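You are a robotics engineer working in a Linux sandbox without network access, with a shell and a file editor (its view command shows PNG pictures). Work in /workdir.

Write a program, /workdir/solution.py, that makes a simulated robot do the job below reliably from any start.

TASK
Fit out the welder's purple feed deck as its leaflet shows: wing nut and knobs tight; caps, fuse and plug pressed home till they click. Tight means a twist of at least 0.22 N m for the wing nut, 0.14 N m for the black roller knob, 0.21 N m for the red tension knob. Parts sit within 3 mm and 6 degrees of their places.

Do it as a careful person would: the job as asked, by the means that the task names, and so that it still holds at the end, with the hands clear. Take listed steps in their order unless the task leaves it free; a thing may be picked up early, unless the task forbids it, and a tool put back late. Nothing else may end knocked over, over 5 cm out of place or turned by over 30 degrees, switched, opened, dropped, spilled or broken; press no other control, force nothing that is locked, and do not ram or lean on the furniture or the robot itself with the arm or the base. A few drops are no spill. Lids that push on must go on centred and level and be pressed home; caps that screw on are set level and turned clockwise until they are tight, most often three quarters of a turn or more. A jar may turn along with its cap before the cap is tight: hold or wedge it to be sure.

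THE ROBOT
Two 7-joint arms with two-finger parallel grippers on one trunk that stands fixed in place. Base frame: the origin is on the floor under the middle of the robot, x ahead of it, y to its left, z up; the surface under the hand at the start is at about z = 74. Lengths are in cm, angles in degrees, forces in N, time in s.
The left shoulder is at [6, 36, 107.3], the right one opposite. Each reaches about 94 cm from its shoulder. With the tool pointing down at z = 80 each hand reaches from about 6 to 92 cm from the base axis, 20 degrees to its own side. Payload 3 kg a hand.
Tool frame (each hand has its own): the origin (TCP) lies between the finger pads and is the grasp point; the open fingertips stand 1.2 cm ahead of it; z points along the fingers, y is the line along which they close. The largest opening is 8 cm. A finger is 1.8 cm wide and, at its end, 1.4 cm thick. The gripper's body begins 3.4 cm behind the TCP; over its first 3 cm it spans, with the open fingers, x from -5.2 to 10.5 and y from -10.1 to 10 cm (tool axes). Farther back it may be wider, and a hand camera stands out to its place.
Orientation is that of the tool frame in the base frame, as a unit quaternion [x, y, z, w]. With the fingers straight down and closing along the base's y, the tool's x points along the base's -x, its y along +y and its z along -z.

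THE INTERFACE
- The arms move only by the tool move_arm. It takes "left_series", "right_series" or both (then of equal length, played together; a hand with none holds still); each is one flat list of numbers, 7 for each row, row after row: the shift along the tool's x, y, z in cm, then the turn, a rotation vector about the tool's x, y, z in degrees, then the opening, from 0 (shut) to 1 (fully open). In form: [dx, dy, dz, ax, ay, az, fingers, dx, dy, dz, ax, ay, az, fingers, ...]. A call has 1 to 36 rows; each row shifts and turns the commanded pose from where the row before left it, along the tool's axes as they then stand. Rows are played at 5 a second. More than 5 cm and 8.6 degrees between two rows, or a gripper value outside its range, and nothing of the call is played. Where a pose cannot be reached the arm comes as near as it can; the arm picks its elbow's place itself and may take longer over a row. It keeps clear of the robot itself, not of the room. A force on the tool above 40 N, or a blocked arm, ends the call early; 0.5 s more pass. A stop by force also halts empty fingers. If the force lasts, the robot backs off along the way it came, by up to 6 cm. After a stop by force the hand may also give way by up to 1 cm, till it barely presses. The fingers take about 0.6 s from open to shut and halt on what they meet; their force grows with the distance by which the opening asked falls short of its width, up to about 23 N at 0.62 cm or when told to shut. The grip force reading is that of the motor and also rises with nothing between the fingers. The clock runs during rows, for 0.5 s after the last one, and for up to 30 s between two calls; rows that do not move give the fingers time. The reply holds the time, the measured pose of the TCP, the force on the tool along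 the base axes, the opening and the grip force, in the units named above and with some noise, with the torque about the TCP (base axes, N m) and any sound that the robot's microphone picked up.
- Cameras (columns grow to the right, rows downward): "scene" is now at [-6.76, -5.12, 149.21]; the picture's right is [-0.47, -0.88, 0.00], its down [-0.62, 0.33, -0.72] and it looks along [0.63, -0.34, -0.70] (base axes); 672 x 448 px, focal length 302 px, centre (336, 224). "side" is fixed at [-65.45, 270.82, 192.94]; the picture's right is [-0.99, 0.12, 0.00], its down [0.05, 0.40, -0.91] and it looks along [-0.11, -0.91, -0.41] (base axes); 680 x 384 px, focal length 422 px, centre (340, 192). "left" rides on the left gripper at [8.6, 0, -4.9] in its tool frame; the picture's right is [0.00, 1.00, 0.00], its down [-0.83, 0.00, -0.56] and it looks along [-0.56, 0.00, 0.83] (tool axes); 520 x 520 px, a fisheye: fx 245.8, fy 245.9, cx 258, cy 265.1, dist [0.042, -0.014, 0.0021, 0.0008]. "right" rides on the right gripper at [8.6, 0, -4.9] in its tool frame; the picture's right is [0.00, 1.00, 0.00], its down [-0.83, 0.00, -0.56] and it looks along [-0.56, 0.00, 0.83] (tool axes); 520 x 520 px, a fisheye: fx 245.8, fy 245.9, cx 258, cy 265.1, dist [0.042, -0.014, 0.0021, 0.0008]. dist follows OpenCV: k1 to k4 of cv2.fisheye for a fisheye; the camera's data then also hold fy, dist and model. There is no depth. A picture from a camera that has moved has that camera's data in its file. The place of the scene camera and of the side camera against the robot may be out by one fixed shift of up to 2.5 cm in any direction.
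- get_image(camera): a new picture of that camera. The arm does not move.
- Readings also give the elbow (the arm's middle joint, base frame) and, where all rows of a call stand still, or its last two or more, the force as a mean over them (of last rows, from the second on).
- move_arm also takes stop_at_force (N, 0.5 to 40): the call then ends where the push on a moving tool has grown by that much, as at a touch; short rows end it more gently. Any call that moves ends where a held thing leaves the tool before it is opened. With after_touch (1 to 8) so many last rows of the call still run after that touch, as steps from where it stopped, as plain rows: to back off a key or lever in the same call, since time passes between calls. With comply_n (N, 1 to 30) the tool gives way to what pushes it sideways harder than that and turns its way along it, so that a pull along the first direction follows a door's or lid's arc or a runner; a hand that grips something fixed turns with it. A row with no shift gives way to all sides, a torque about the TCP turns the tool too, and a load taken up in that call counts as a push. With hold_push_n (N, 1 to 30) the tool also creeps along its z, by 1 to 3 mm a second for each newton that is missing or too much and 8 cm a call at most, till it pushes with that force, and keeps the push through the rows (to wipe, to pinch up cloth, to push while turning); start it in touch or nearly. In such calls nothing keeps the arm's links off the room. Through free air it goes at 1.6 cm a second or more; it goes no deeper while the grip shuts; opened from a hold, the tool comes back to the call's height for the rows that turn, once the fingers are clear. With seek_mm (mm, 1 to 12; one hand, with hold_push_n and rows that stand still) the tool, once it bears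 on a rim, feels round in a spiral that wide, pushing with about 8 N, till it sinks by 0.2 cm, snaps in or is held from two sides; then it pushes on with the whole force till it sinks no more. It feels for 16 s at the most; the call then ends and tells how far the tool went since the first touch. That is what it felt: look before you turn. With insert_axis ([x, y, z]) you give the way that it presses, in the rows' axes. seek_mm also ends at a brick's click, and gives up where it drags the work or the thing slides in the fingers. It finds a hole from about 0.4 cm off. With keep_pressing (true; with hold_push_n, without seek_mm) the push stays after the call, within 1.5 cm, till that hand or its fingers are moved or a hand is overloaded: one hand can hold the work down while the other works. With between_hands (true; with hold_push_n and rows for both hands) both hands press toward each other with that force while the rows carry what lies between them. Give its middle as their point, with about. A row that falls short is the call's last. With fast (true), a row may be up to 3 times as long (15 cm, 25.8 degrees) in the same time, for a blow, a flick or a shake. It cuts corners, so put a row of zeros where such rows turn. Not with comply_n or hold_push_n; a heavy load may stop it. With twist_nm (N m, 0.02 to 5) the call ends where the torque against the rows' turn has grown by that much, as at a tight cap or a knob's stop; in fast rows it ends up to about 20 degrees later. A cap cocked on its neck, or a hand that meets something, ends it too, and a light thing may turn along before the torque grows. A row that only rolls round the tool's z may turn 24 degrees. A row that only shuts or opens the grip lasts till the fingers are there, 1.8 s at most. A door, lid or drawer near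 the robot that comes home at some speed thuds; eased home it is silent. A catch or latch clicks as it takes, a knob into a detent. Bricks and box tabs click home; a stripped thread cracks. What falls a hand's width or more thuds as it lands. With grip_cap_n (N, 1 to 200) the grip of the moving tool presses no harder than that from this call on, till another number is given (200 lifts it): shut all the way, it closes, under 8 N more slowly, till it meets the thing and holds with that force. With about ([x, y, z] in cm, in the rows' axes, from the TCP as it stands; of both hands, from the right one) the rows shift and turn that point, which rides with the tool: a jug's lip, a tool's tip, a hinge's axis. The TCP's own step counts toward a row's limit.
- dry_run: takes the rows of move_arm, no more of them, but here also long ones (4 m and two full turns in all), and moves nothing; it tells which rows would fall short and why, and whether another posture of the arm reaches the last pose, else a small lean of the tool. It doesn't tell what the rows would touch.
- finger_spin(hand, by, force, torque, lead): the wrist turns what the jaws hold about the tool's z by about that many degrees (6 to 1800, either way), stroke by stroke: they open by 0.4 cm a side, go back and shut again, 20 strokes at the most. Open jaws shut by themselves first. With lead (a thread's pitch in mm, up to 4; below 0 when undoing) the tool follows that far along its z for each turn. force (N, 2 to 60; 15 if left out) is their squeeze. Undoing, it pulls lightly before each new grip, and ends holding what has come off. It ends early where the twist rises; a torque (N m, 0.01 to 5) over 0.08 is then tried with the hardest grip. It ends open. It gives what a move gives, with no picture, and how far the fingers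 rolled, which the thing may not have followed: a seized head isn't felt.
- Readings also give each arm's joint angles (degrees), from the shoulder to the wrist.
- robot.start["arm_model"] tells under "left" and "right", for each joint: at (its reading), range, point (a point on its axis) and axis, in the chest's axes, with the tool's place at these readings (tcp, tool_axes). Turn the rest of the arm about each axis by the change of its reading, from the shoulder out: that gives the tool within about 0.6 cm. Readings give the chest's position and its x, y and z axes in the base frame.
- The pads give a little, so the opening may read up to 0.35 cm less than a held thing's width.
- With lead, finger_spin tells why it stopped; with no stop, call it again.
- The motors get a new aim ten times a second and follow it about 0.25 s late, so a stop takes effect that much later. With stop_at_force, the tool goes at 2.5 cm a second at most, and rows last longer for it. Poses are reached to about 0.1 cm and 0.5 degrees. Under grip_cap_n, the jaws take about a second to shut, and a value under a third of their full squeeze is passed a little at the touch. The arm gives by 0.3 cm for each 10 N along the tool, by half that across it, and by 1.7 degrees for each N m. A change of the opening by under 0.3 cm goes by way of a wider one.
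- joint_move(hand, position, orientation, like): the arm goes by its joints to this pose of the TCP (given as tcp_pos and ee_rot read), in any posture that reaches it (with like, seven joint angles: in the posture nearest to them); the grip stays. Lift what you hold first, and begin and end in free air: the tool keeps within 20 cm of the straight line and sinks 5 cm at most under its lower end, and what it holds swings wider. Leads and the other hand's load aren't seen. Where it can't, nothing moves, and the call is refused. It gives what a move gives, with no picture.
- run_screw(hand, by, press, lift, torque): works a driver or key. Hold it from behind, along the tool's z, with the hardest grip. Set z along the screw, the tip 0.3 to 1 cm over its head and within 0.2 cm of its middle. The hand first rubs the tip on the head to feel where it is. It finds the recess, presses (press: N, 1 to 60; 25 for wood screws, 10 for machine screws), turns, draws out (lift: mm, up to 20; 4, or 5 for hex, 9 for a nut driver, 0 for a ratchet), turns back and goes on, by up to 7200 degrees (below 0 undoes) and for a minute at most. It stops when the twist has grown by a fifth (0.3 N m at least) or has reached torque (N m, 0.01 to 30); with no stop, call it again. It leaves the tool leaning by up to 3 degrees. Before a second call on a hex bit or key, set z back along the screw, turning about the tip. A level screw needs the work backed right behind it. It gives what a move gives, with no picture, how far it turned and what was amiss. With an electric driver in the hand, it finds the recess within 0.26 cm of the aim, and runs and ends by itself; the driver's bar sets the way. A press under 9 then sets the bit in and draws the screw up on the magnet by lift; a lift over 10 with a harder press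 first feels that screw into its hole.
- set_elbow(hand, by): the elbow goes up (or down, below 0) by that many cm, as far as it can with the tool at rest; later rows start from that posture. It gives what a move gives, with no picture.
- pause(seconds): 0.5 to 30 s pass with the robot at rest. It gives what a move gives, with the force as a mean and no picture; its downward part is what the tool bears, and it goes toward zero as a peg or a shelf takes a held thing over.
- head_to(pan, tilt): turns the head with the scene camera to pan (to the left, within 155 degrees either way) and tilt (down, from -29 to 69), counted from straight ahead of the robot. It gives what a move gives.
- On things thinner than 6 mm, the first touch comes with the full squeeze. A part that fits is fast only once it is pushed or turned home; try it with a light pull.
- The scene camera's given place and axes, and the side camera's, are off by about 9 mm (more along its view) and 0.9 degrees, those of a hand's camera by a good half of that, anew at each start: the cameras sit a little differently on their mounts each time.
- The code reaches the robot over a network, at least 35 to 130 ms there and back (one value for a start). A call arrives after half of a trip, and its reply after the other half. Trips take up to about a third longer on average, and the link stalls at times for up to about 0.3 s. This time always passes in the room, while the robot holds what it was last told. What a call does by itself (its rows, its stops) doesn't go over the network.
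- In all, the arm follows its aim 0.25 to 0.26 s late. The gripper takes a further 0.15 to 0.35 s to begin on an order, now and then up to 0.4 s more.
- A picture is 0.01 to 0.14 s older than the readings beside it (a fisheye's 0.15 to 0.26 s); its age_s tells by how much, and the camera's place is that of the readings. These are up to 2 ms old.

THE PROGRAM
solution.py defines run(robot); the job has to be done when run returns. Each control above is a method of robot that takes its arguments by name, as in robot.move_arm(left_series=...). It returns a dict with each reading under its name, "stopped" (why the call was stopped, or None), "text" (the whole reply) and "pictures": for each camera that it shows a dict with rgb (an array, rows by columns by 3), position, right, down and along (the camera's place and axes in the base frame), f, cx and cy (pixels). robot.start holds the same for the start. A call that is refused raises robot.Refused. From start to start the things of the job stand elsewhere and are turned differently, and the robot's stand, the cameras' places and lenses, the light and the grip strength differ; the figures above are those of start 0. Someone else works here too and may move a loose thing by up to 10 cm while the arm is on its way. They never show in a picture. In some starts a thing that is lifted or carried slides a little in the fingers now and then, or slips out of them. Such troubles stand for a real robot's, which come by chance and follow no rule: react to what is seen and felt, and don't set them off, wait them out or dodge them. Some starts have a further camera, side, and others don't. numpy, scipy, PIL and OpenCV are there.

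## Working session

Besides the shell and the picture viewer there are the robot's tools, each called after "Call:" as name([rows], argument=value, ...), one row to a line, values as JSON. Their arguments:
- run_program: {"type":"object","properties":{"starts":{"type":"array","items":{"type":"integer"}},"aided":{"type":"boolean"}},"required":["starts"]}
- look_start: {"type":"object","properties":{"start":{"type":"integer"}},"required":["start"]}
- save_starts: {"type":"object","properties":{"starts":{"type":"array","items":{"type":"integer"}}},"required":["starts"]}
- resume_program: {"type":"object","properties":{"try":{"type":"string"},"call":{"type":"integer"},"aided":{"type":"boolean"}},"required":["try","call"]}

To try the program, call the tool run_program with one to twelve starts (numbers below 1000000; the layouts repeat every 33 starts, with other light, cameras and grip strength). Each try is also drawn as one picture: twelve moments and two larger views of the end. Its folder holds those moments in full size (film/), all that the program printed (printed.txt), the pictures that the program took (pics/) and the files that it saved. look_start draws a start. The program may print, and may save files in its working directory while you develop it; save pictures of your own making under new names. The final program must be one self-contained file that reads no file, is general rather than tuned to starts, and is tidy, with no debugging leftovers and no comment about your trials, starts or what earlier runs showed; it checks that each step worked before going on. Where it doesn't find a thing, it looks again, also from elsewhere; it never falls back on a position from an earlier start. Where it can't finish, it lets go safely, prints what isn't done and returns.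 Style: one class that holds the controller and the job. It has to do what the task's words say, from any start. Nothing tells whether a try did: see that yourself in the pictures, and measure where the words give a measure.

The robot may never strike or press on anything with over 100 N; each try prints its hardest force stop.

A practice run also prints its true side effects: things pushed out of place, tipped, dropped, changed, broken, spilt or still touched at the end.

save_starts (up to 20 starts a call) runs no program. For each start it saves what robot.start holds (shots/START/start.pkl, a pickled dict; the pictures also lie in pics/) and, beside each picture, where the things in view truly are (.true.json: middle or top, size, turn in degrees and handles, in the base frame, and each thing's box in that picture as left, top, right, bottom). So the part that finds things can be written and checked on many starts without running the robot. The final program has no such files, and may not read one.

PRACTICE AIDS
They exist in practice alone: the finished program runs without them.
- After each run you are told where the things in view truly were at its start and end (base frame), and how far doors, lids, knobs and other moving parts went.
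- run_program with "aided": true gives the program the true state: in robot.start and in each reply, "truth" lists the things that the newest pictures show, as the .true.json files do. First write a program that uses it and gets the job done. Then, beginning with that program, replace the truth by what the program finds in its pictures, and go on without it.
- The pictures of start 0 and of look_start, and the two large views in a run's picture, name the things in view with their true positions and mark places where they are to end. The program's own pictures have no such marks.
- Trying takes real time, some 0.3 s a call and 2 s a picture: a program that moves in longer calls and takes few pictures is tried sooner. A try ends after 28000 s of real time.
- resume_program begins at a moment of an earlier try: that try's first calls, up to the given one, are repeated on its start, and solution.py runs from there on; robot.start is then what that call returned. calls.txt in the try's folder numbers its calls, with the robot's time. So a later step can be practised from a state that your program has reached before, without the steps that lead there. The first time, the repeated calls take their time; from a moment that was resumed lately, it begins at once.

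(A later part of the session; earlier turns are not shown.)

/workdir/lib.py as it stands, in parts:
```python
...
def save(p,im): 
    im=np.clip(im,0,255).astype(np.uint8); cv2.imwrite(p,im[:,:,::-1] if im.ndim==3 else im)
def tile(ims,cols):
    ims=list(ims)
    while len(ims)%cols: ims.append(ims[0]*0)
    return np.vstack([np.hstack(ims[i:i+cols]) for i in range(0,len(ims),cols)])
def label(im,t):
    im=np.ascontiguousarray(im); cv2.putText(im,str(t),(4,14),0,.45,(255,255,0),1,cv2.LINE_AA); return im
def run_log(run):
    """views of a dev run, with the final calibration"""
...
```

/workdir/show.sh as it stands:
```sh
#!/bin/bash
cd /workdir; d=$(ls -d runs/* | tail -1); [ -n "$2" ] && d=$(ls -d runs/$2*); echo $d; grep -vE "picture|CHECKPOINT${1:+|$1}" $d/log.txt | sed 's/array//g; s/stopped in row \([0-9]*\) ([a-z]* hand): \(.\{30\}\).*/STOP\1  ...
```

```bash
cd /workdir && ./show.sh | cut -c1-170; cat > t27.py <<'E'
from lib import *
V,L=run_log(sys.argv[1])
save('v/a.png',tile([label(cv2.resize(v['rgb'][::-1,::-1][60:380,0:320].copy(),None,fx=1.5,fy=1.5,interpolation=cv2.INTER_CUBIC),i) for i,v in enumerate(V)],3))
E
rm -f v/a.png; python3 t27.py '025_*'
```

```text
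runs/025_start13
[126] 233.9 held | at [ 0.66 11.87 12.22] yaw 0.16 F [ 0.1 -0.4 -4.8] T [ 0.21 -0.02 -0.01] w 4.37 42.80 None 
[127] 235.4 open | at [ 0.67 11.91 12.09] yaw 0.32 F [ 0.23 0.55 -4.73] T [ 0.06 -0.01 0.03] w 8.00 0.50 None 
[129] 236.2 (([0.47, 8.17, 7.79]), 0.0, 2)
[130] 237.6 0 [ 0.62 11.99 12.09] [ 0.09 -2.53 -5.67] [-0.05, 0.05, -0.01]
[131] 238.7 1 [ 0.61 12.26 12.07] [-0.39 -4.09 -8.43] [-0.06, -0.02, -0.02]
[132] 239.9 2 [ 0.66 12.6 12.08] [ 0.1 -2.69 -5.82] [-0.05, -0.03, 0.0]
[133] 241.1 3 [ 0.63 12.92 12.07] [ 0.05 -3.49 -6.8 ] [-0.02, 0.01, 0.03]
[135] 241.9 (([0.47, 8.17, 7.79]), 0.0, 2)
[136] 243.2 4 [ 0.66 13.26 12.08] [-0.17 -2.88 -6.65] [0.0, -0.03, -0.01]
[137] 244.3 5 [ 0.65 13.6 12.1 ] [-0.29 -2.78 -6.46] [0.0, 0.0, 0.0]
[138] 245.5 6 [ 0.66 13.95 12.11] [ 0.01 -2.36 -5.25] [0.01, 0.03, 0.02]
[140] 246.3 (([0.47, 8.17, 7.79]), 1.0, 2)
[141] 247.5 7 [ 0.74 14.3 12.13] [ 0.14 -0.61 -4.79] [0.09, -0.01, 0.0]
[142] 248.7 8 [ 0.69 14.47 12.25] [-0.23 0.22 0.09] [0.0, 0.0, -0.01]
[144] 249.5 (([0.47, 8.17, 6.19]), 1.0, 0)
[145] 250.8 9 [ 0.73 14.87 12.21] [-0.18 -0.08 0.17] [0.01, -0.01, 0.0]
[146] 252.0 10 [ 0.72 15.19 12.23] [-0.27 -0.05 -0.07] [-0.01, -0.03, -0.02]
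[148] 252.7 (([0.47, 8.17, 6.19]), 1.0, 0)
[149] 254.0 11 [ 0.66 15.4 12.23] [-0.24 0.04 0.17] [0.0, -0.02, -0.02]
[150] 255.2 12 [ 0.73 15.68 12.23] [ 0.43 0.39 -0.37] [-0.01, 0.0, 0.02]
[151] 256.4 13 [ 0.7 15.99 12.22] [-0.32 -0.04 -0.12] [0.0, 0.01, 0.01]
[153] 257.2 (([0.47, 8.17, 6.19]), 1.0, 0)
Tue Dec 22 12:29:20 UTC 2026
```

```bash
cd /workdir && ls && wc -l src/* exp/* && cat build.sh rep.py show.sh
```

```text
__pycache__
ba.py
base0.py
build.sh
deck.pkl
dev.py
exp
exp_head.py
geo.py
kin0.py
lib.py
mont.py
off.py
pics
rep.py
runs
runs_006_start1.npy
shots
show.sh
shp.py
solution.py
src
start0
t1.py
t10.py
t11.py
t12.py
t13.py
t14.py
t15.py
t16.py
t17.py
t18.py
t19.py
t2.py
t20.py
t21.py
t22.py
t23.py
t24.py
t25.py
t26.py
t27.py
t3.py
t4.py
t5.py
t6.py
t7.py
t8.py
t9.py
tab.py
v
  221 src/10_geometry.py
  162 src/20_robot.py
   99 src/30_shapes.py
  202 src/40_vision.py
   28 src/49_class.py
  230 src/50_motion.py
  126 src/55_looking.py
  116 src/60_handling.py
  135 src/65_fitting.py
   53 exp/closeups.py
   78 exp/dev.py
   10 exp/m1.py
   25 exp/m2.py
    5 exp/r0.py
   18 exp/r1.py
   12 exp/r2.py
   15 exp/r3.py
   38 exp/r4.py
    8 exp/r5.py
    4 exp/survey.py
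   17 exp/world.py
 1602 total
#!/bin/bash
# usage: build.sh [extra files...]
cd /workdir; cat src/[1-8]*.py "$@" > solution.py; python3 -m py_compile solution.py
"""edit helper: with ed('src/x.py') as f: f.rep(a,b); f.between(a,b,new)"""
class ed:
    def __init__(s,p): s.p='/workdir/'+p
    def __enter__(s): s.s=open(s.p).read(); return s
    def rep(s,a,b):
        assert a in s.s,('MISSING',a); s.s=s.s.replace(a,b)
    def between(s,a,b,new):
        i=s.s.index(a); k=s.s.index(b,i+1) if b else len(s.s); s.s=s.s[:i]+new+s.s[k:]
    def __exit__(s,t,*a):
        if t is None: open(s.p,'w').write(s.s)
#!/bin/bash
cd /workdir; d=$(ls -d runs/* | tail -1); [ -n "$2" ] && d=$(ls -d runs/$2*); echo $d; grep -vE "picture|CHECKPOINT${1:+|$1}" $d/log.txt | sed 's/array//g; s/stopped in row \([0-9]*\) ([a-z]* hand): \(.\{30\}\).*/STOP\1 \2/; s/  */ /g' | cut -c1-200; grep -iE "click|thud|crack|leant|limit|short|sound" $d/replies.txt | sed 's/[a-z]* joints allow[^]]*]//g' | cut -c1-260; date
```

```bash
cd /workdir && cat src/10_geometry.py src/20_robot.py src/30_shapes.py
```

```text
import itertools

import cv2
import numpy as np
from scipy import ndimage
from scipy.optimize import linear_sum_assignment
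from scipy.spatial.transform import Rotation

# Lengths are in cm, angles in degrees, forces in N. A pose is a 4 x 4 matrix.

UP = np.array([0.0, 0.0, 1.0])


def unit(v):
    v = np.asarray(v, float)
    return v / np.maximum(np.linalg.norm(v, axis=-1, keepdims=True), 1e-12)


def shift(x=0.0, y=0.0, z=0.0):
    pose = np.eye(4)
    pose[:3, 3] = x, y, z
    return pose


def turn(x=0.0, y=0.0, z=0.0):
    """Pose that turns by a rotation vector."""
    pose = np.eye(4)
    pose[:3, :3] = cv2.Rodrigues(np.radians([float(x), float(y), float(z)]))[0]
    return pose


def nudge(six):
    return shift(*six[:3]) @ turn(*six[3:])


def inverse(pose):
    out = np.eye(4)
    out[:3, :3] = pose[:3, :3].T
    out[:3, 3] = -pose[:3, :3].T @ pose[:3, 3]
    return out


def carry(pose, points):
    return np.asarray(points, float) @ pose[:3, :3].T + pose[:3, 3]


def rotation_vector(pose):
    return Rotation.from_matrix(pose[:3, :3]).as_rotvec(degrees=True)


def blend(a, b, share):
    """Pose on the straight way from a to b."""
    pose = a @ turn(*(share * rotation_vector(inverse(a) @ b)))
    pose[:3, 3] += share * (b[:3, 3] - a[:3, 3])
    return pose


def gap(a, b):
    """Distance and angle between two poses."""
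    return np.linalg.norm(a[:3, 3] - b[:3, 3]), np.linalg.norm(rotation_vector(inverse(a) @ b))


def yaw_of(pose):
    return np.degrees(np.arctan2(pose[1, 0], pose[0, 0]))


def tilt_of(pose):
    return np.degrees(np.arccos(np.clip(pose[2, 2], -1, 1)))


def wrap(angle, period=360.0):
    return (angle + period / 2) % period - period / 2


# ---- Fisheye camera. A view holds a picture, its lens and the camera's pose. ----

def lens_factor(lens, theta):
    k, square = lens["dist"], theta * theta
    return 1 + square * (k[0] + square * (k[1] + square * (k[2] + square * k[3])))


def project(lens, camera, points):
    q = carry(inverse(camera), points)
    radius = np.maximum(np.hypot(q[..., 0], q[..., 1]), 1e-9)
    theta = np.arctan2(radius, q[..., 2])
    scale = theta * lens_factor(lens, np.minimum(theta, 1.6)) / radius
    return q[..., :2] * scale[..., None] * lens["focal"] + lens["centre"]


def rays(lens, camera, pixels):
    flat = (np.asarray(pixels, float) - lens["centre"]) / lens["focal"]
    radius = np.maximum(np.linalg.norm(flat, axis=-1), 1e-9)
    theta = radius
    for _ in range(6):
        theta = radius / lens_factor(lens, theta)
    local = np.concatenate([flat * (np.sin(theta) / radius)[..., None], np.cos(theta)[..., None]], -1)
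    return local @ camera[:3, :3].T


def sample(image, pixels):
    """Interpolated values of an image at an array of pixel places."""
    flat = np.asarray(pixels, np.float32).reshape(-1, 2)
    padded = np.zeros((len(flat) // 256 + 1, 256, 2), np.float32)
    padded.reshape(-1, 2)[:len(flat)] = flat
    values = cv2.remap(image, padded, None, cv2.INTER_LINEAR)
    return values.reshape(-1, *image.shape[2:])[:len(flat)].reshape(*np.shape(pixels)[:-1], *image.shape[2:])


# ---- Shapes. A thing is a list of solids: convex outlines drawn up along their own z. ----

def circle(radius, x=0.0, y=0.0):
    angles = np.arange(24) * np.pi / 12
    return np.c_[x + radius * np.cos(angles), y + radius * np.sin(angles)]


def rectangle(length, width, x=0.0, y=0.0):
    return np.array([[1, 1], [-1, 1], [-1, -1], [1, -1]]) * [length / 2, width / 2] + [x, y]


def is_round(outline):
    return len(outline) == 24


def side_planes(outline):
    along = unit(np.roll(outline, -1, 0) - outline)
    normals = np.c_[along[:, 1], -along[:, 0], np.zeros(len(outline))]
    return normals, (normals[:, :2] * outline).sum(1)


def line_samples(a, b, spacing):
    a, b = np.asarray(a, float), np.asarray(b, float)
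    count = max(1, int(np.linalg.norm(b - a) / spacing))
    shares = (np.arange(count)[:, None] + 0.75) / (count + 0.5)
    return np.c_[a + shares * (b - a), np.tile(unit(b - a), (count, 1))]


def loop_samples(outline, z, spacing):
    if is_round(outline):
        centre = outline.mean(0)
        radius = np.linalg.norm(outline[0] - centre)
        angles = np.linspace(0, 2 * np.pi, max(12, int(2 * np.pi * radius / spacing)), endpoint=False)
        cos, sin = np.cos(angles), np.sin(angles)
        return np.c_[centre[0] + radius * cos, centre[1] + radius * sin, 0 * cos + z, -sin, cos, 0 * cos]
    return np.vstack([line_samples([*a, z], [*b, z], spacing) for a, b in zip(outline, np.roll(outline, -1, 0))])


def solid(outline, low, high, holes=(), frame=np.eye(4), drawn="top foot sides", spacing=0.15):
    """A prism with through holes; drawn names the edges that a picture shows."""
    outline = np.asarray(outline, float)
    edges = [np.zeros((0, 6))]
    if "top" in drawn:
        edges += [loop_samples(loop, high, spacing) for loop in (outline, *holes)]
    if "foot" in drawn:
        edges.append(loop_samples(outline, low, spacing))
    if "sides" in drawn and not is_round(outline):
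        edges += [line_samples([*corner, low], [*corner, high], spacing) for corner in outline]
    edges = np.vstack(edges)
    normals, offsets = side_planes(outline)
    corners = np.vstack([np.c_[outline, np.full(len(outline), z)] for z in (low, high)])
    return {"outline": outline, "low": low, "high": high, "frame": frame, "back": inverse(frame), "spacing": spacing,
            "planes": (np.vstack([normals, UP, -UP]), np.r_[offsets, high, -low]),
            "holes": [side_planes(hole) for hole in holes], "corners": carry(frame, corners),
            "flanks": "sides" in drawn and is_round(outline),
            "edges": np.c_[carry(frame, edges[:, :3]), edges[:, 3:] @ frame[:3, :3].T]}


def crossing(planes, eye, directions, margin):
    """Where rays from the eye enter and leave a convex region, in lengths of their directions."""
    normals, offsets = planes
    rate = directions @ normals.T
    reach = (offsets + margin - normals @ eye) / np.where(np.abs(rate) < 1e-9, 1e-9, rate)
    return np.where(rate <= -1e-9, reach, -np.inf).max(1), np.where(rate > -1e-9, reach, np.inf).min(1)


def hidden(solids, pose, eye, points, margin=-0.015):
    """Which points the thing at this pose hides from the eye."""
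    result = np.zeros(len(points), bool)
    back = inverse(pose)
    for piece in solids:
        local = piece["back"] @ back
        origin = carry(local, eye)
        directions = carry(local, points) - origin
        enter, leave = crossing(piece["planes"], origin, directions, margin)
        enter, leave = np.maximum(enter, 0), np.minimum(leave, 1)
        blocked = enter < leave
        for hole in piece["holes"]:
            hole_in, hole_out = crossing(hole, origin, directions, -margin)
            blocked &= ~((hole_in <= enter) & (hole_out >= leave))
        result |= blocked
    return result


def visible_edges(solids, pose, eye):
    """Points and tangents, in the thing's own frame, of the edges that the eye sees."""
    local_eye = carry(inverse(pose), eye)
    edges = [piece["edges"] for piece in solids]
    for piece in solids:
        if piece["flanks"]:
            centre = piece["outline"].mean(0)
            radius = np.linalg.norm(piece["outline"][0] - centre)
            toward = carry(piece["back"], local_eye)[:2] - centre
            if np.linalg.norm(toward) > 1.05 * radius:
                spread = np.arccos(radius / np.linalg.norm(toward))
                for angle in np.arctan2(toward[1], toward[0]) + np.array([spread, -spread]):
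                    foot = centre + radius * np.array([np.cos(angle), np.sin(angle)])
                    ends = carry(piece["frame"], [[*foot, piece["low"]], [*foot, piece["high"]]])
                    edges.append(line_samples(*ends, piece["spacing"]))
    edges = np.vstack(edges)
    return edges[~hidden(solids, np.eye(4), local_eye, edges[:, :3])]


def clearance(solids, pose, points):
    """Distance of each point from the thing; negative inside it, a little short near corners."""
    back = inverse(pose)
    nearest = np.full(len(points), np.inf)
    for piece in solids:
        normals, offsets = piece["planes"]
        out = carry(piece["back"] @ back, points) @ normals.T - offsets
        side, ends = out[:, :-2].max(1), out[:, -2:].max(1)
        nearest = np.minimum(nearest, np.where((side > 0) & (ends > 0), np.hypot(side, ends), np.maximum(side, ends)))
    return nearest


# ---- The robot's body, as points that each keep a distance from other things. ----

HANDS = ("right", "left")
SIDE = {"left": 1.0, "right": -1.0}
OTHER = {"left": "right", "right": "left"}
PARKING = {"left": [(35, 42, 108), (42, 36, 108)], "right": [(35, -37, 112), (40, -30, 112)]}
FINGERS_DOWN = np.diag([-1.0, 1.0, -1.0, 1.0])
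FULL_OPENING = 8.0
FINGERTIP = 1.2
CAMERA = np.array([8.6, 0.0, -4.9])
HOVER = 4.0
LIFT = 3.0
WITHDRAWAL = 4.2
REACH = 81.0
STROKE = 180

# Ever wider choices of grasp: the step of yaw round a round part, the leans, the shifts aside, the skews and the rolls.
GRASP_RANGES = ((15, range(-50, 31, 10), (0, 0.5, -0.5), (0,), (0,)),
                (7.5, range(-55, 36, 5), (0, 0.4, -0.4, 0.7, -0.7), range(-40, 41, 10), (0,)),
                (15, range(-45, 31, 15), (0, 0.5, -0.5), range(-40, 41, 20), (-30, -15, 15, 30)))


def tool_pose(position, yaw=0.0, lean=0.0):
    """Tool looking along the yaw, fingers down; a lean swings the fingertips forward."""
    return shift(*position) @ turn(z=yaw) @ turn(y=-lean) @ FINGERS_DOWN


def facing(point, seen_at, yaw=0.0, lean=0.0):
    """Tool pose in which the point has the tool coordinates seen_at."""
    return tool_pose(point, yaw, lean) @ shift(*-np.asarray(seen_at, float))


def split_turn(pose):
    """A tool's orientation as a tip about a level axis after a yaw."""
    down = -pose[:3, 2]
    axis = np.cross(UP, down)
    tip = unit(axis) * np.degrees(np.arctan2(np.linalg.norm(axis), down[2]))
    return tip, yaw_of(turn(*-tip) @ pose @ FINGERS_DOWN)


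def grid(xs, ys, zs, keep):
    return np.array([[x, y, z, keep] for x in xs for y in ys for z in zs], float)


def finger_points():
    """One finger; y counts outward from the face of its pad."""
    rings = []
    for z in np.r_[1.2, 0.8, 0.35, -0.1, -0.5, -1.05, -1.6, -2.2, -2.8]:
        slant = np.clip((-0.5 - z) / 1.7, 0, 1)
        ring = grid(np.linspace(-1, 1, 5) * (0.9 + 0.15 * slant),
                    np.linspace(0.9 * slant, 1.4 + 1.2 * slant, 4), [z], 0.05 + 0.1 * slant)
        rim = np.ones((5, 4), bool)
        rim[1:-1, 1:-1] = z == 1.2
        rings.append(ring[rim.ravel()])
    return np.vstack(rings)


FINGER = finger_points()
PALM = np.vstack([
    grid([-1.9, -0.65, 0.65, 1.9], np.linspace(-9.4, 9.4, 19), [-3.6], 0.25),
    grid([-1.9, 1.9], np.linspace(-9.7, 9.7, 13), [-4.8, -6.5, -9.0], 0.5),
    grid([-5.3], np.linspace(-2.2, 2.2, 5), [-4.85, -6.0, -7.2], 0.15),
    grid([-3.6], [-2.0, 0.0, 2.0], [-4.2], 0.35),
    grid([9.6], [-1.3, 0.0, 1.3], [-5.0], 0.12),
    grid([7.3], [-1.2, 0.0, 1.2], [-5.5], 0.4),
    grid([10.4], [-1.2, 0.0, 1.2], [-6.5], 0.3),
    grid([5.0, 8.8], [0.0], [-7.7], 1.4),
    grid([0.0], [0.0], [-12.5, -16.0, -20.0, -23.5], 5.4),
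    grid([0.0], [-7.5, 7.5], [-12.0], 3.0)])

# Balls round the links: the joint that moves it last, the joint it lies at, its offset with the arm
# stretched upright (forward, toward the other arm, up), and its radius.
ARM_BALLS = (
    (1, 1, (0, 0, 12), 7.5), (2, 2, (0, 0, -10), 7.5), (2, 2, (2, 0, -2), 7.5),
    (2, 3, (0, 6, 0), 7.2), (3, 3, (0, -6, 0), 7.2), (3, 3, (-8, 0, 9), 7.2), (4, 4, (0, 0, -22), 6.8),
    (4, 4, (0, 6, -14), 5.5), (4, 4, (0, 8, -7), 5.2), (4, 4, (0, 8, 0), 6.0), (5, 5, (0, 0, 0), 6.6))

HAND_BALLS = np.vstack([grid([0.0], [-7.0, 0.0, 7.0], [-6.0, -18.0], 7.0), [[9.0, 0.0, -6.0, 4.0], [0.0, 0.0, 0.0, 8.0]]])

GRIPPER_SOLIDS = [solid(rectangle(4.6, 21.0), -10.0, -3.2, drawn="")]
FINGER_SOLIDS = [solid(rectangle(1.9, 1.55, y=0.68), -0.55, 1.25, drawn=""),
                 solid([[-0.5, 0.4], [-0.5, 1.5], [-2.2, 2.75], [-3.4, 2.75], [-3.4, 0.7], [-2.1, 0.7]],
                       -1.1, 1.1, frame=turn(y=-90), drawn="")]


def placed(pose, points):
    return np.c_[carry(pose, points[:, :3]), points[:, 3]]


def hand_points(opening):
    finger = FINGER + [0, opening / 2, 0, 0]
    return np.vstack([finger, finger * [1, -1, 1, 1], PALM])


def read_chain(model, chest, side):
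    """An arm's joints with all readings at zero, in the base frame."""
    chain = {"axes": unit(np.array(model["axis"]) @ chest[:3, :3].T), "points": carry(chest, model["point"]),
             "range": np.array(model["range"], float), "tool": chest @ shift(*model["tcp"])}
    chain["tool"][:3, :3] = Rotation.from_matrix(chest[:3, :3] @ np.array(model["tool_axes"]).T).as_matrix()
    _, chain["points"], chain["axes"], chain["tool"] = forward(chain, -np.array(model["at"]))
    chain["links"] = np.array([ball[0] for ball in ARM_BALLS])
    chain["balls"] = np.array([[*(chain["points"][at] + np.multiply(offset, [1, -side, 1])), 1.0]
                               for _, at, offset, _ in ARM_BALLS])
    return chain


def forward(chain, joints):
    """The links' displacements, the joints' points and axes, and the tool's pose."""
    steps = np.tile(np.eye(4), (7, 1, 1))
    steps[:, :3, :3] = Rotation.from_rotvec(chain["axes"] * np.radians(joints)[:, None]).as_matrix()
    steps[:, :3, 3] = chain["points"] - np.einsum("nij,nj->ni", steps[:, :3, :3], chain["points"])
    for index in range(1, 7):
        steps[index] = steps[index - 1] @ steps[index]
    points = np.einsum("nij,nj->ni", steps[:, :3, :3], chain["points"]) + steps[:, :3, 3]
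    return steps, points, np.einsum("nij,nj->ni", steps[:, :3, :3], chain["axes"]), steps[6] @ chain["tool"]


def bearing_of(chain, pose):
    """Direction in which the wrist lies from the shoulder when the tool has this pose."""
    reach = pose[:3, 3] - 20 * pose[:3, 2] - chain["points"][0]
    return np.degrees(np.arctan2(reach[1], reach[0]))


def arm_points(chain, joints):
    centres = np.einsum("nij,nj->ni", forward(chain, joints)[0][chain["links"]], chain["balls"])
    return np.c_[centres[:, :3], [ball[3] for ball in ARM_BALLS]]


def solve_joints(chain, joints, goal, swivel=None, rounds=8):
    """Joint angles for a tool pose, by the least change or with the elbow swung left by swivel; or None."""
    joints = np.array(joints, float)
    for _ in range(rounds):
        _, points, axes, tool = forward(chain, joints)
        error = np.r_[(goal[:3, 3] - tool[:3, 3]) / 50, cv2.Rodrigues(goal[:3, :3] @ tool[:3, :3].T)[0].ravel()]
        jacobian = np.vstack([np.cross(axes, tool[:3, 3] - points).T / 50, axes.T])
        if swivel is not None:
            line, upper = points[4] - points[0], points[3] - points[0]
            share = upper @ line / (line @ line)
            left = unit(np.cross(UP, line))
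            elbow_rate = np.cross(axes, points[3] - points) @ left * (np.arange(7) < 3)
            wrist_rate = np.cross(axes, points[4] - points) @ left * (np.arange(7) < 4)
            wanted = np.linalg.norm(upper - share * line) * np.sin(np.radians(swivel))
            error = np.r_[error, (wanted - upper @ left) / 400]
            jacobian = np.vstack([jacobian, (elbow_rate - share * wrist_rate) / 400])
        if np.abs(error).max() < 5e-4:
            low, high = chain["range"].T
            return joints if ((joints > low + 4) & (joints < high - 4)).all() and joints[3] > 30 else None
        step = np.degrees(jacobian.T @ np.linalg.solve(jacobian @ jacobian.T + 1e-5 * np.eye(len(error)), error))
        joints += step * min(1.0, 25 / np.abs(step).max())
        joints[3] = max(joints[3], 28.0)
    return None


def way_poses(start, goal, laps=0, step=4.0, angle=7.5):
    """Poses from start (left out) to goal; laps adds whole turns to the change of yaw."""
    (tip_a, yaw_a), (tip_b, yaw_b) = split_turn(start), split_turn(goal)
    swing = wrap(yaw_b - yaw_a) + 360 * laps
    count = int(max(gap(start, goal)[0] / step, (abs(swing) + np.linalg.norm(tip_b - tip_a)) / angle)) + 1
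    return [shift(*(start[:3, 3] + share * (goal[:3, 3] - start[:3, 3]))) @ turn(*(tip_a + share * (tip_b - tip_a)))
            @ turn(z=yaw_a + share * swing) @ FINGERS_DOWN for share in np.arange(1, count + 1) / count]


# ---- The things of the job. Each frame has its origin under the thing's middle, z up. ----

TABLE = 74.0
DECK_TOP = 4.0
SPINDLE, PIVOT, STUD, SHAFT = (0.5, 8.2), (2.8, -2.5), (2.8, -12.5), (-1.2, -7.5)
INLET, OUTLET, FUSE, PLUG = (0.3, -3.6), (0.3, -11.4), (-6.4, -3.8), (-6.4, -10.4)

DECK = [
    solid(rectangle(16.4, 28.4), 0, DECK_TOP, drawn="top", spacing=0.6),
    solid(rectangle(16.8, 28.8), 0, DECK_TOP - 0.3, drawn=""),
    solid(rectangle(8.2, 13.2, 0.5, -7.4), DECK_TOP, 5.2, spacing=0.35,
          holes=[rectangle(1.36, 2.06, *INLET), rectangle(1.36, 2.06, *OUTLET)]),
    solid(rectangle(3.0, 11.4, -6.4, -7.5), DECK_TOP, 5.4, spacing=0.35,
          holes=[rectangle(1.26, 1.66, *FUSE), circle(0.21, -6.4, -9.45), circle(0.21, -6.4, -11.35)]),
    solid(circle(1.5, *SPINDLE), DECK_TOP, 5.8, spacing=0.3),
    solid(circle(0.73, *SPINDLE), 5.8, 12.15, drawn="sides", spacing=0.3),
    solid(circle(0.4, *SPINDLE), 12.15, 13.15, drawn="top sides"),
    solid(circle(0.5, *PIVOT), 5.2, 7.0, drawn="top sides"),
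    solid(circle(0.4, *STUD), 5.2, 6.9, drawn="top sides"),
    solid(circle(0.9, *SHAFT), 5.2, 5.95, drawn="top sides"),
    solid(rectangle(1.0, 1.0, *SHAFT), 5.95, 7.05, drawn="top sides"),
    solid(circle(0.28, *SHAFT), 7.05, 7.8, drawn="top sides"),
    *(solid(circle(0.27, x, y), DECK_TOP - 0.1, DECK_TOP + 0.02, drawn="top")
      for x in (-7.4, 7.4) for y in (-13.4, 0.0, 13.4))]

CRADLE = [
    solid(rectangle(12.4, 15.5), 0, 0.6, drawn="top", spacing=0.4),
    solid(rectangle(1.8, 13.5, -3.4, 0.0), 0.6, 1.3, spacing=0.4),
    *(solid(rectangle(6.0, 0.8, 2.9, y), 0.6, 1.4, drawn="") for y in (-3.7, 2.9)),
    *(solid(circle(0.3, x, y), 0.55, 0.65, drawn="top") for x in (-5.4, 5.4) for y in (-6.95, 6.95))]


def ring(radius, height, bore, low=0.0, **options):
    return solid(circle(radius), low, height, [circle(bore)], **options)


def grip(width, z, yaw=0.0, x=0.0, y=0.0, roll=0.0, length=0.0):
    """A place to pinch a part. The fingers close along the y of its frame; length is that of flat faces."""
    return {"width": width, "length": length, "frame": shift(x, y, z) @ turn(z=yaw) @ turn(x=roll)}


def part(solids, period, grips, place, seat, entry, fixing="loose", yaw=0.0, torque=0.0, two_sided=False):
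    """A part looks the same after a turn by period (0: round). Going onto the deck at place, its foot
    meets the post or socket at the height entry and ends at the height seat."""
    corners = np.vstack([piece["corners"] for piece in solids])
    return {"solids": solids, "period": period, "grips": grips, "fixing": fixing, "torque": torque,
            "seat": shift(*place, seat) @ turn(z=yaw), "travel": entry - seat, "corners": corners, "two_sided": two_sided,
            "height": corners[:, 2].max(), "middle": (corners.min(0) + corners.max(0)) / 2, "radius": np.hypot(*corners[:, :2].T).max()}


def off_upright(spec, pose):
    """By how many degrees a part is from standing as it has to."""
    return min(tilt_of(pose), 180 - tilt_of(pose)) if spec["two_sided"] else tilt_of(pose)


WING = [[0.75, 0.2], [1.46, 0.48], [2.28, 1.58], [2.1, 2.36], [1.41, 2.34], [0.75, 1.16]]
GUIDE = [solid(rectangle(2.0, 1.3), 0, 3.3), solid(circle(0.3), -1.68, 1.68, frame=shift(z=2.68) @ turn(y=90))]
GUIDE_GRIPS = [grip(1.3, 2.7, length=2.4), grip(2.0, 1.3, 90), grip(3.36, 2.68, 90)]
PIN = (1.6, -7.5)

PARTS = {
    "brake washer": part([ring(1.98, 0.4, 0.8)], 0, [grip(4.0, 0.4)], SPINDLE, 5.8, 12.15, two_sided=True),
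    "spool": part([ring(4.95, 0.28, 0.85, spacing=0.3), ring(4.95, 4.4, 0.85, low=4.12, spacing=0.3),
                   solid(circle(4.2), 0.28, 4.12, drawn="sides"),
                   *(ring(radius, 4.41, 0.85, low=-0.01, drawn="top foot", spacing=0.3) for radius in (4.0, 2.0))],
                  0, [grip(4.4, 2.2, x=3.2, roll=90)], SPINDLE, 6.2, 12.15),
    "spool washer": part([ring(1.78, 0.38, 0.8)], 0, [grip(3.6, 0.4)], SPINDLE, 10.6, 12.15, two_sided=True),
    "collar": part([ring(1.2, 1.36, 0.8)], 0, [grip(2.4, 0.85)], SPINDLE, 11.0, 12.15, two_sided=True),
    "wing nut": part([solid(circle(1.08), 0, 0.27, drawn="top"), ring(0.83, 1.14, 0.44, low=0.27, drawn="top sides"),
                      *(solid(WING, -0.24, 0.24, frame=turn(z=angle) @ turn(x=90)) for angle in (0, 180))],
                     180, [grip(1.66, 1.05, length=1.6), grip(4.5, 1.7, 90)], SPINDLE, 12.4, 13.15, "screw", torque=0.22),
    "drive roller": part([solid(circle(1.5), 0, 1.18, [rectangle(1.07, 1.07)])], 90,
                         [grip(3.0, 0.85, yaw) for yaw in range(0, 90, 15)], SHAFT, 6.0, 7.05, two_sided=True),
    "black knob": part([ring(1.27, 1.8, 0.32, low=0.55), solid(circle(0.7), 0, 0.55, drawn="")], 0,
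                       [grip(2.6, 1.15)], SHAFT, 7.2, 7.8, "screw", torque=0.14),
    "inlet guide": part(GUIDE, 180, GUIDE_GRIPS, INLET, 4.0, 5.2, yaw=90),
    "outlet guide": part(GUIDE, 180, GUIDE_GRIPS, OUTLET, 4.0, 5.2, yaw=90),
    "pressure arm": part([solid(rectangle(12.2, 2.0), 0, 1.0, [circle(0.54, -5.0), circle(0.44, 5.0)], spacing=0.25),
                          solid(rectangle(2.38, 1.12, 0, -1.54), 0, 1.0),
                          solid(circle(0.4, 0, -1.2), 1.0, 2.65, drawn="top sides")], 360,
                         [grip(0.8, 1.85, 90, y=-1.2), grip(3.1, 0.8, y=-0.55, length=2.0),
                          *(grip(2.0, 0.8, x=x, length=2.0) for x in (-3.0, 3.0))], (2.8, -7.5), 5.2, 7.0, yaw=-90),
    "idler bearing": part([ring(1.2, 0.79, 0.43), ring(0.99, 0.8, 0.64, low=0.78, drawn="top")], 0,
                          [grip(2.4, 0.8)], PIN, 6.2, 7.9, two_sided=True),
    "green cap": part([solid(circle(0.85), 0, 1.25)], 0, [grip(1.7, 0.95)], PIVOT, 6.2, 7.0, "click"),
    "yellow cap": part([solid(circle(0.7), 0, 1.25)], 0, [grip(1.4, 0.95)], PIN, 7.0, 7.9, "click"),
    "red knob": part([ring(1.37, 2.6, 0.43, low=0.5), solid(circle(0.8), 0, 0.5, drawn="")], 0,
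                     [grip(2.8, 2.0)], STUD, 6.2, 6.9, "screw", torque=0.21),
    "fuse": part([solid(rectangle(1.6, 1.2), 0, 2.7), solid(rectangle(1.2, 0.8), 2.7, 2.71, drawn="top")], 180,
                 [grip(1.2, 2.2, length=1.6), grip(1.6, 2.2, 90, length=1.2)], FUSE, 4.0, 5.4, "click", yaw=90),
    "plug": part([solid(rectangle(3.16, 1.33), 1.3, 3.54),
                  *(solid(circle(0.17, x), 0, 1.3, drawn="foot sides") for x in (-0.95, 0.95))], 180,
                 [grip(1.4, 2.6, length=3.2), grip(3.2, 2.6, 90)], PLUG, 4.1, 5.4, "click", yaw=90)}

LEAFLET = [solid(rectangle(32.2, 42.2, 16.1), -0.4, 0, frame=shift(z=0.5) @ turn(y=-57), drawn="top", spacing=1.0),
           solid([[0, 0], [20, 0], [17.5, 27]], -21.1, 21.1, frame=turn(x=90), drawn="")]
HOLDER = [solid(rectangle(2.8, 4.8), 0, 1.5, [circle(0.26, 0, y) for y in (-0.95, 0.95)])]
```

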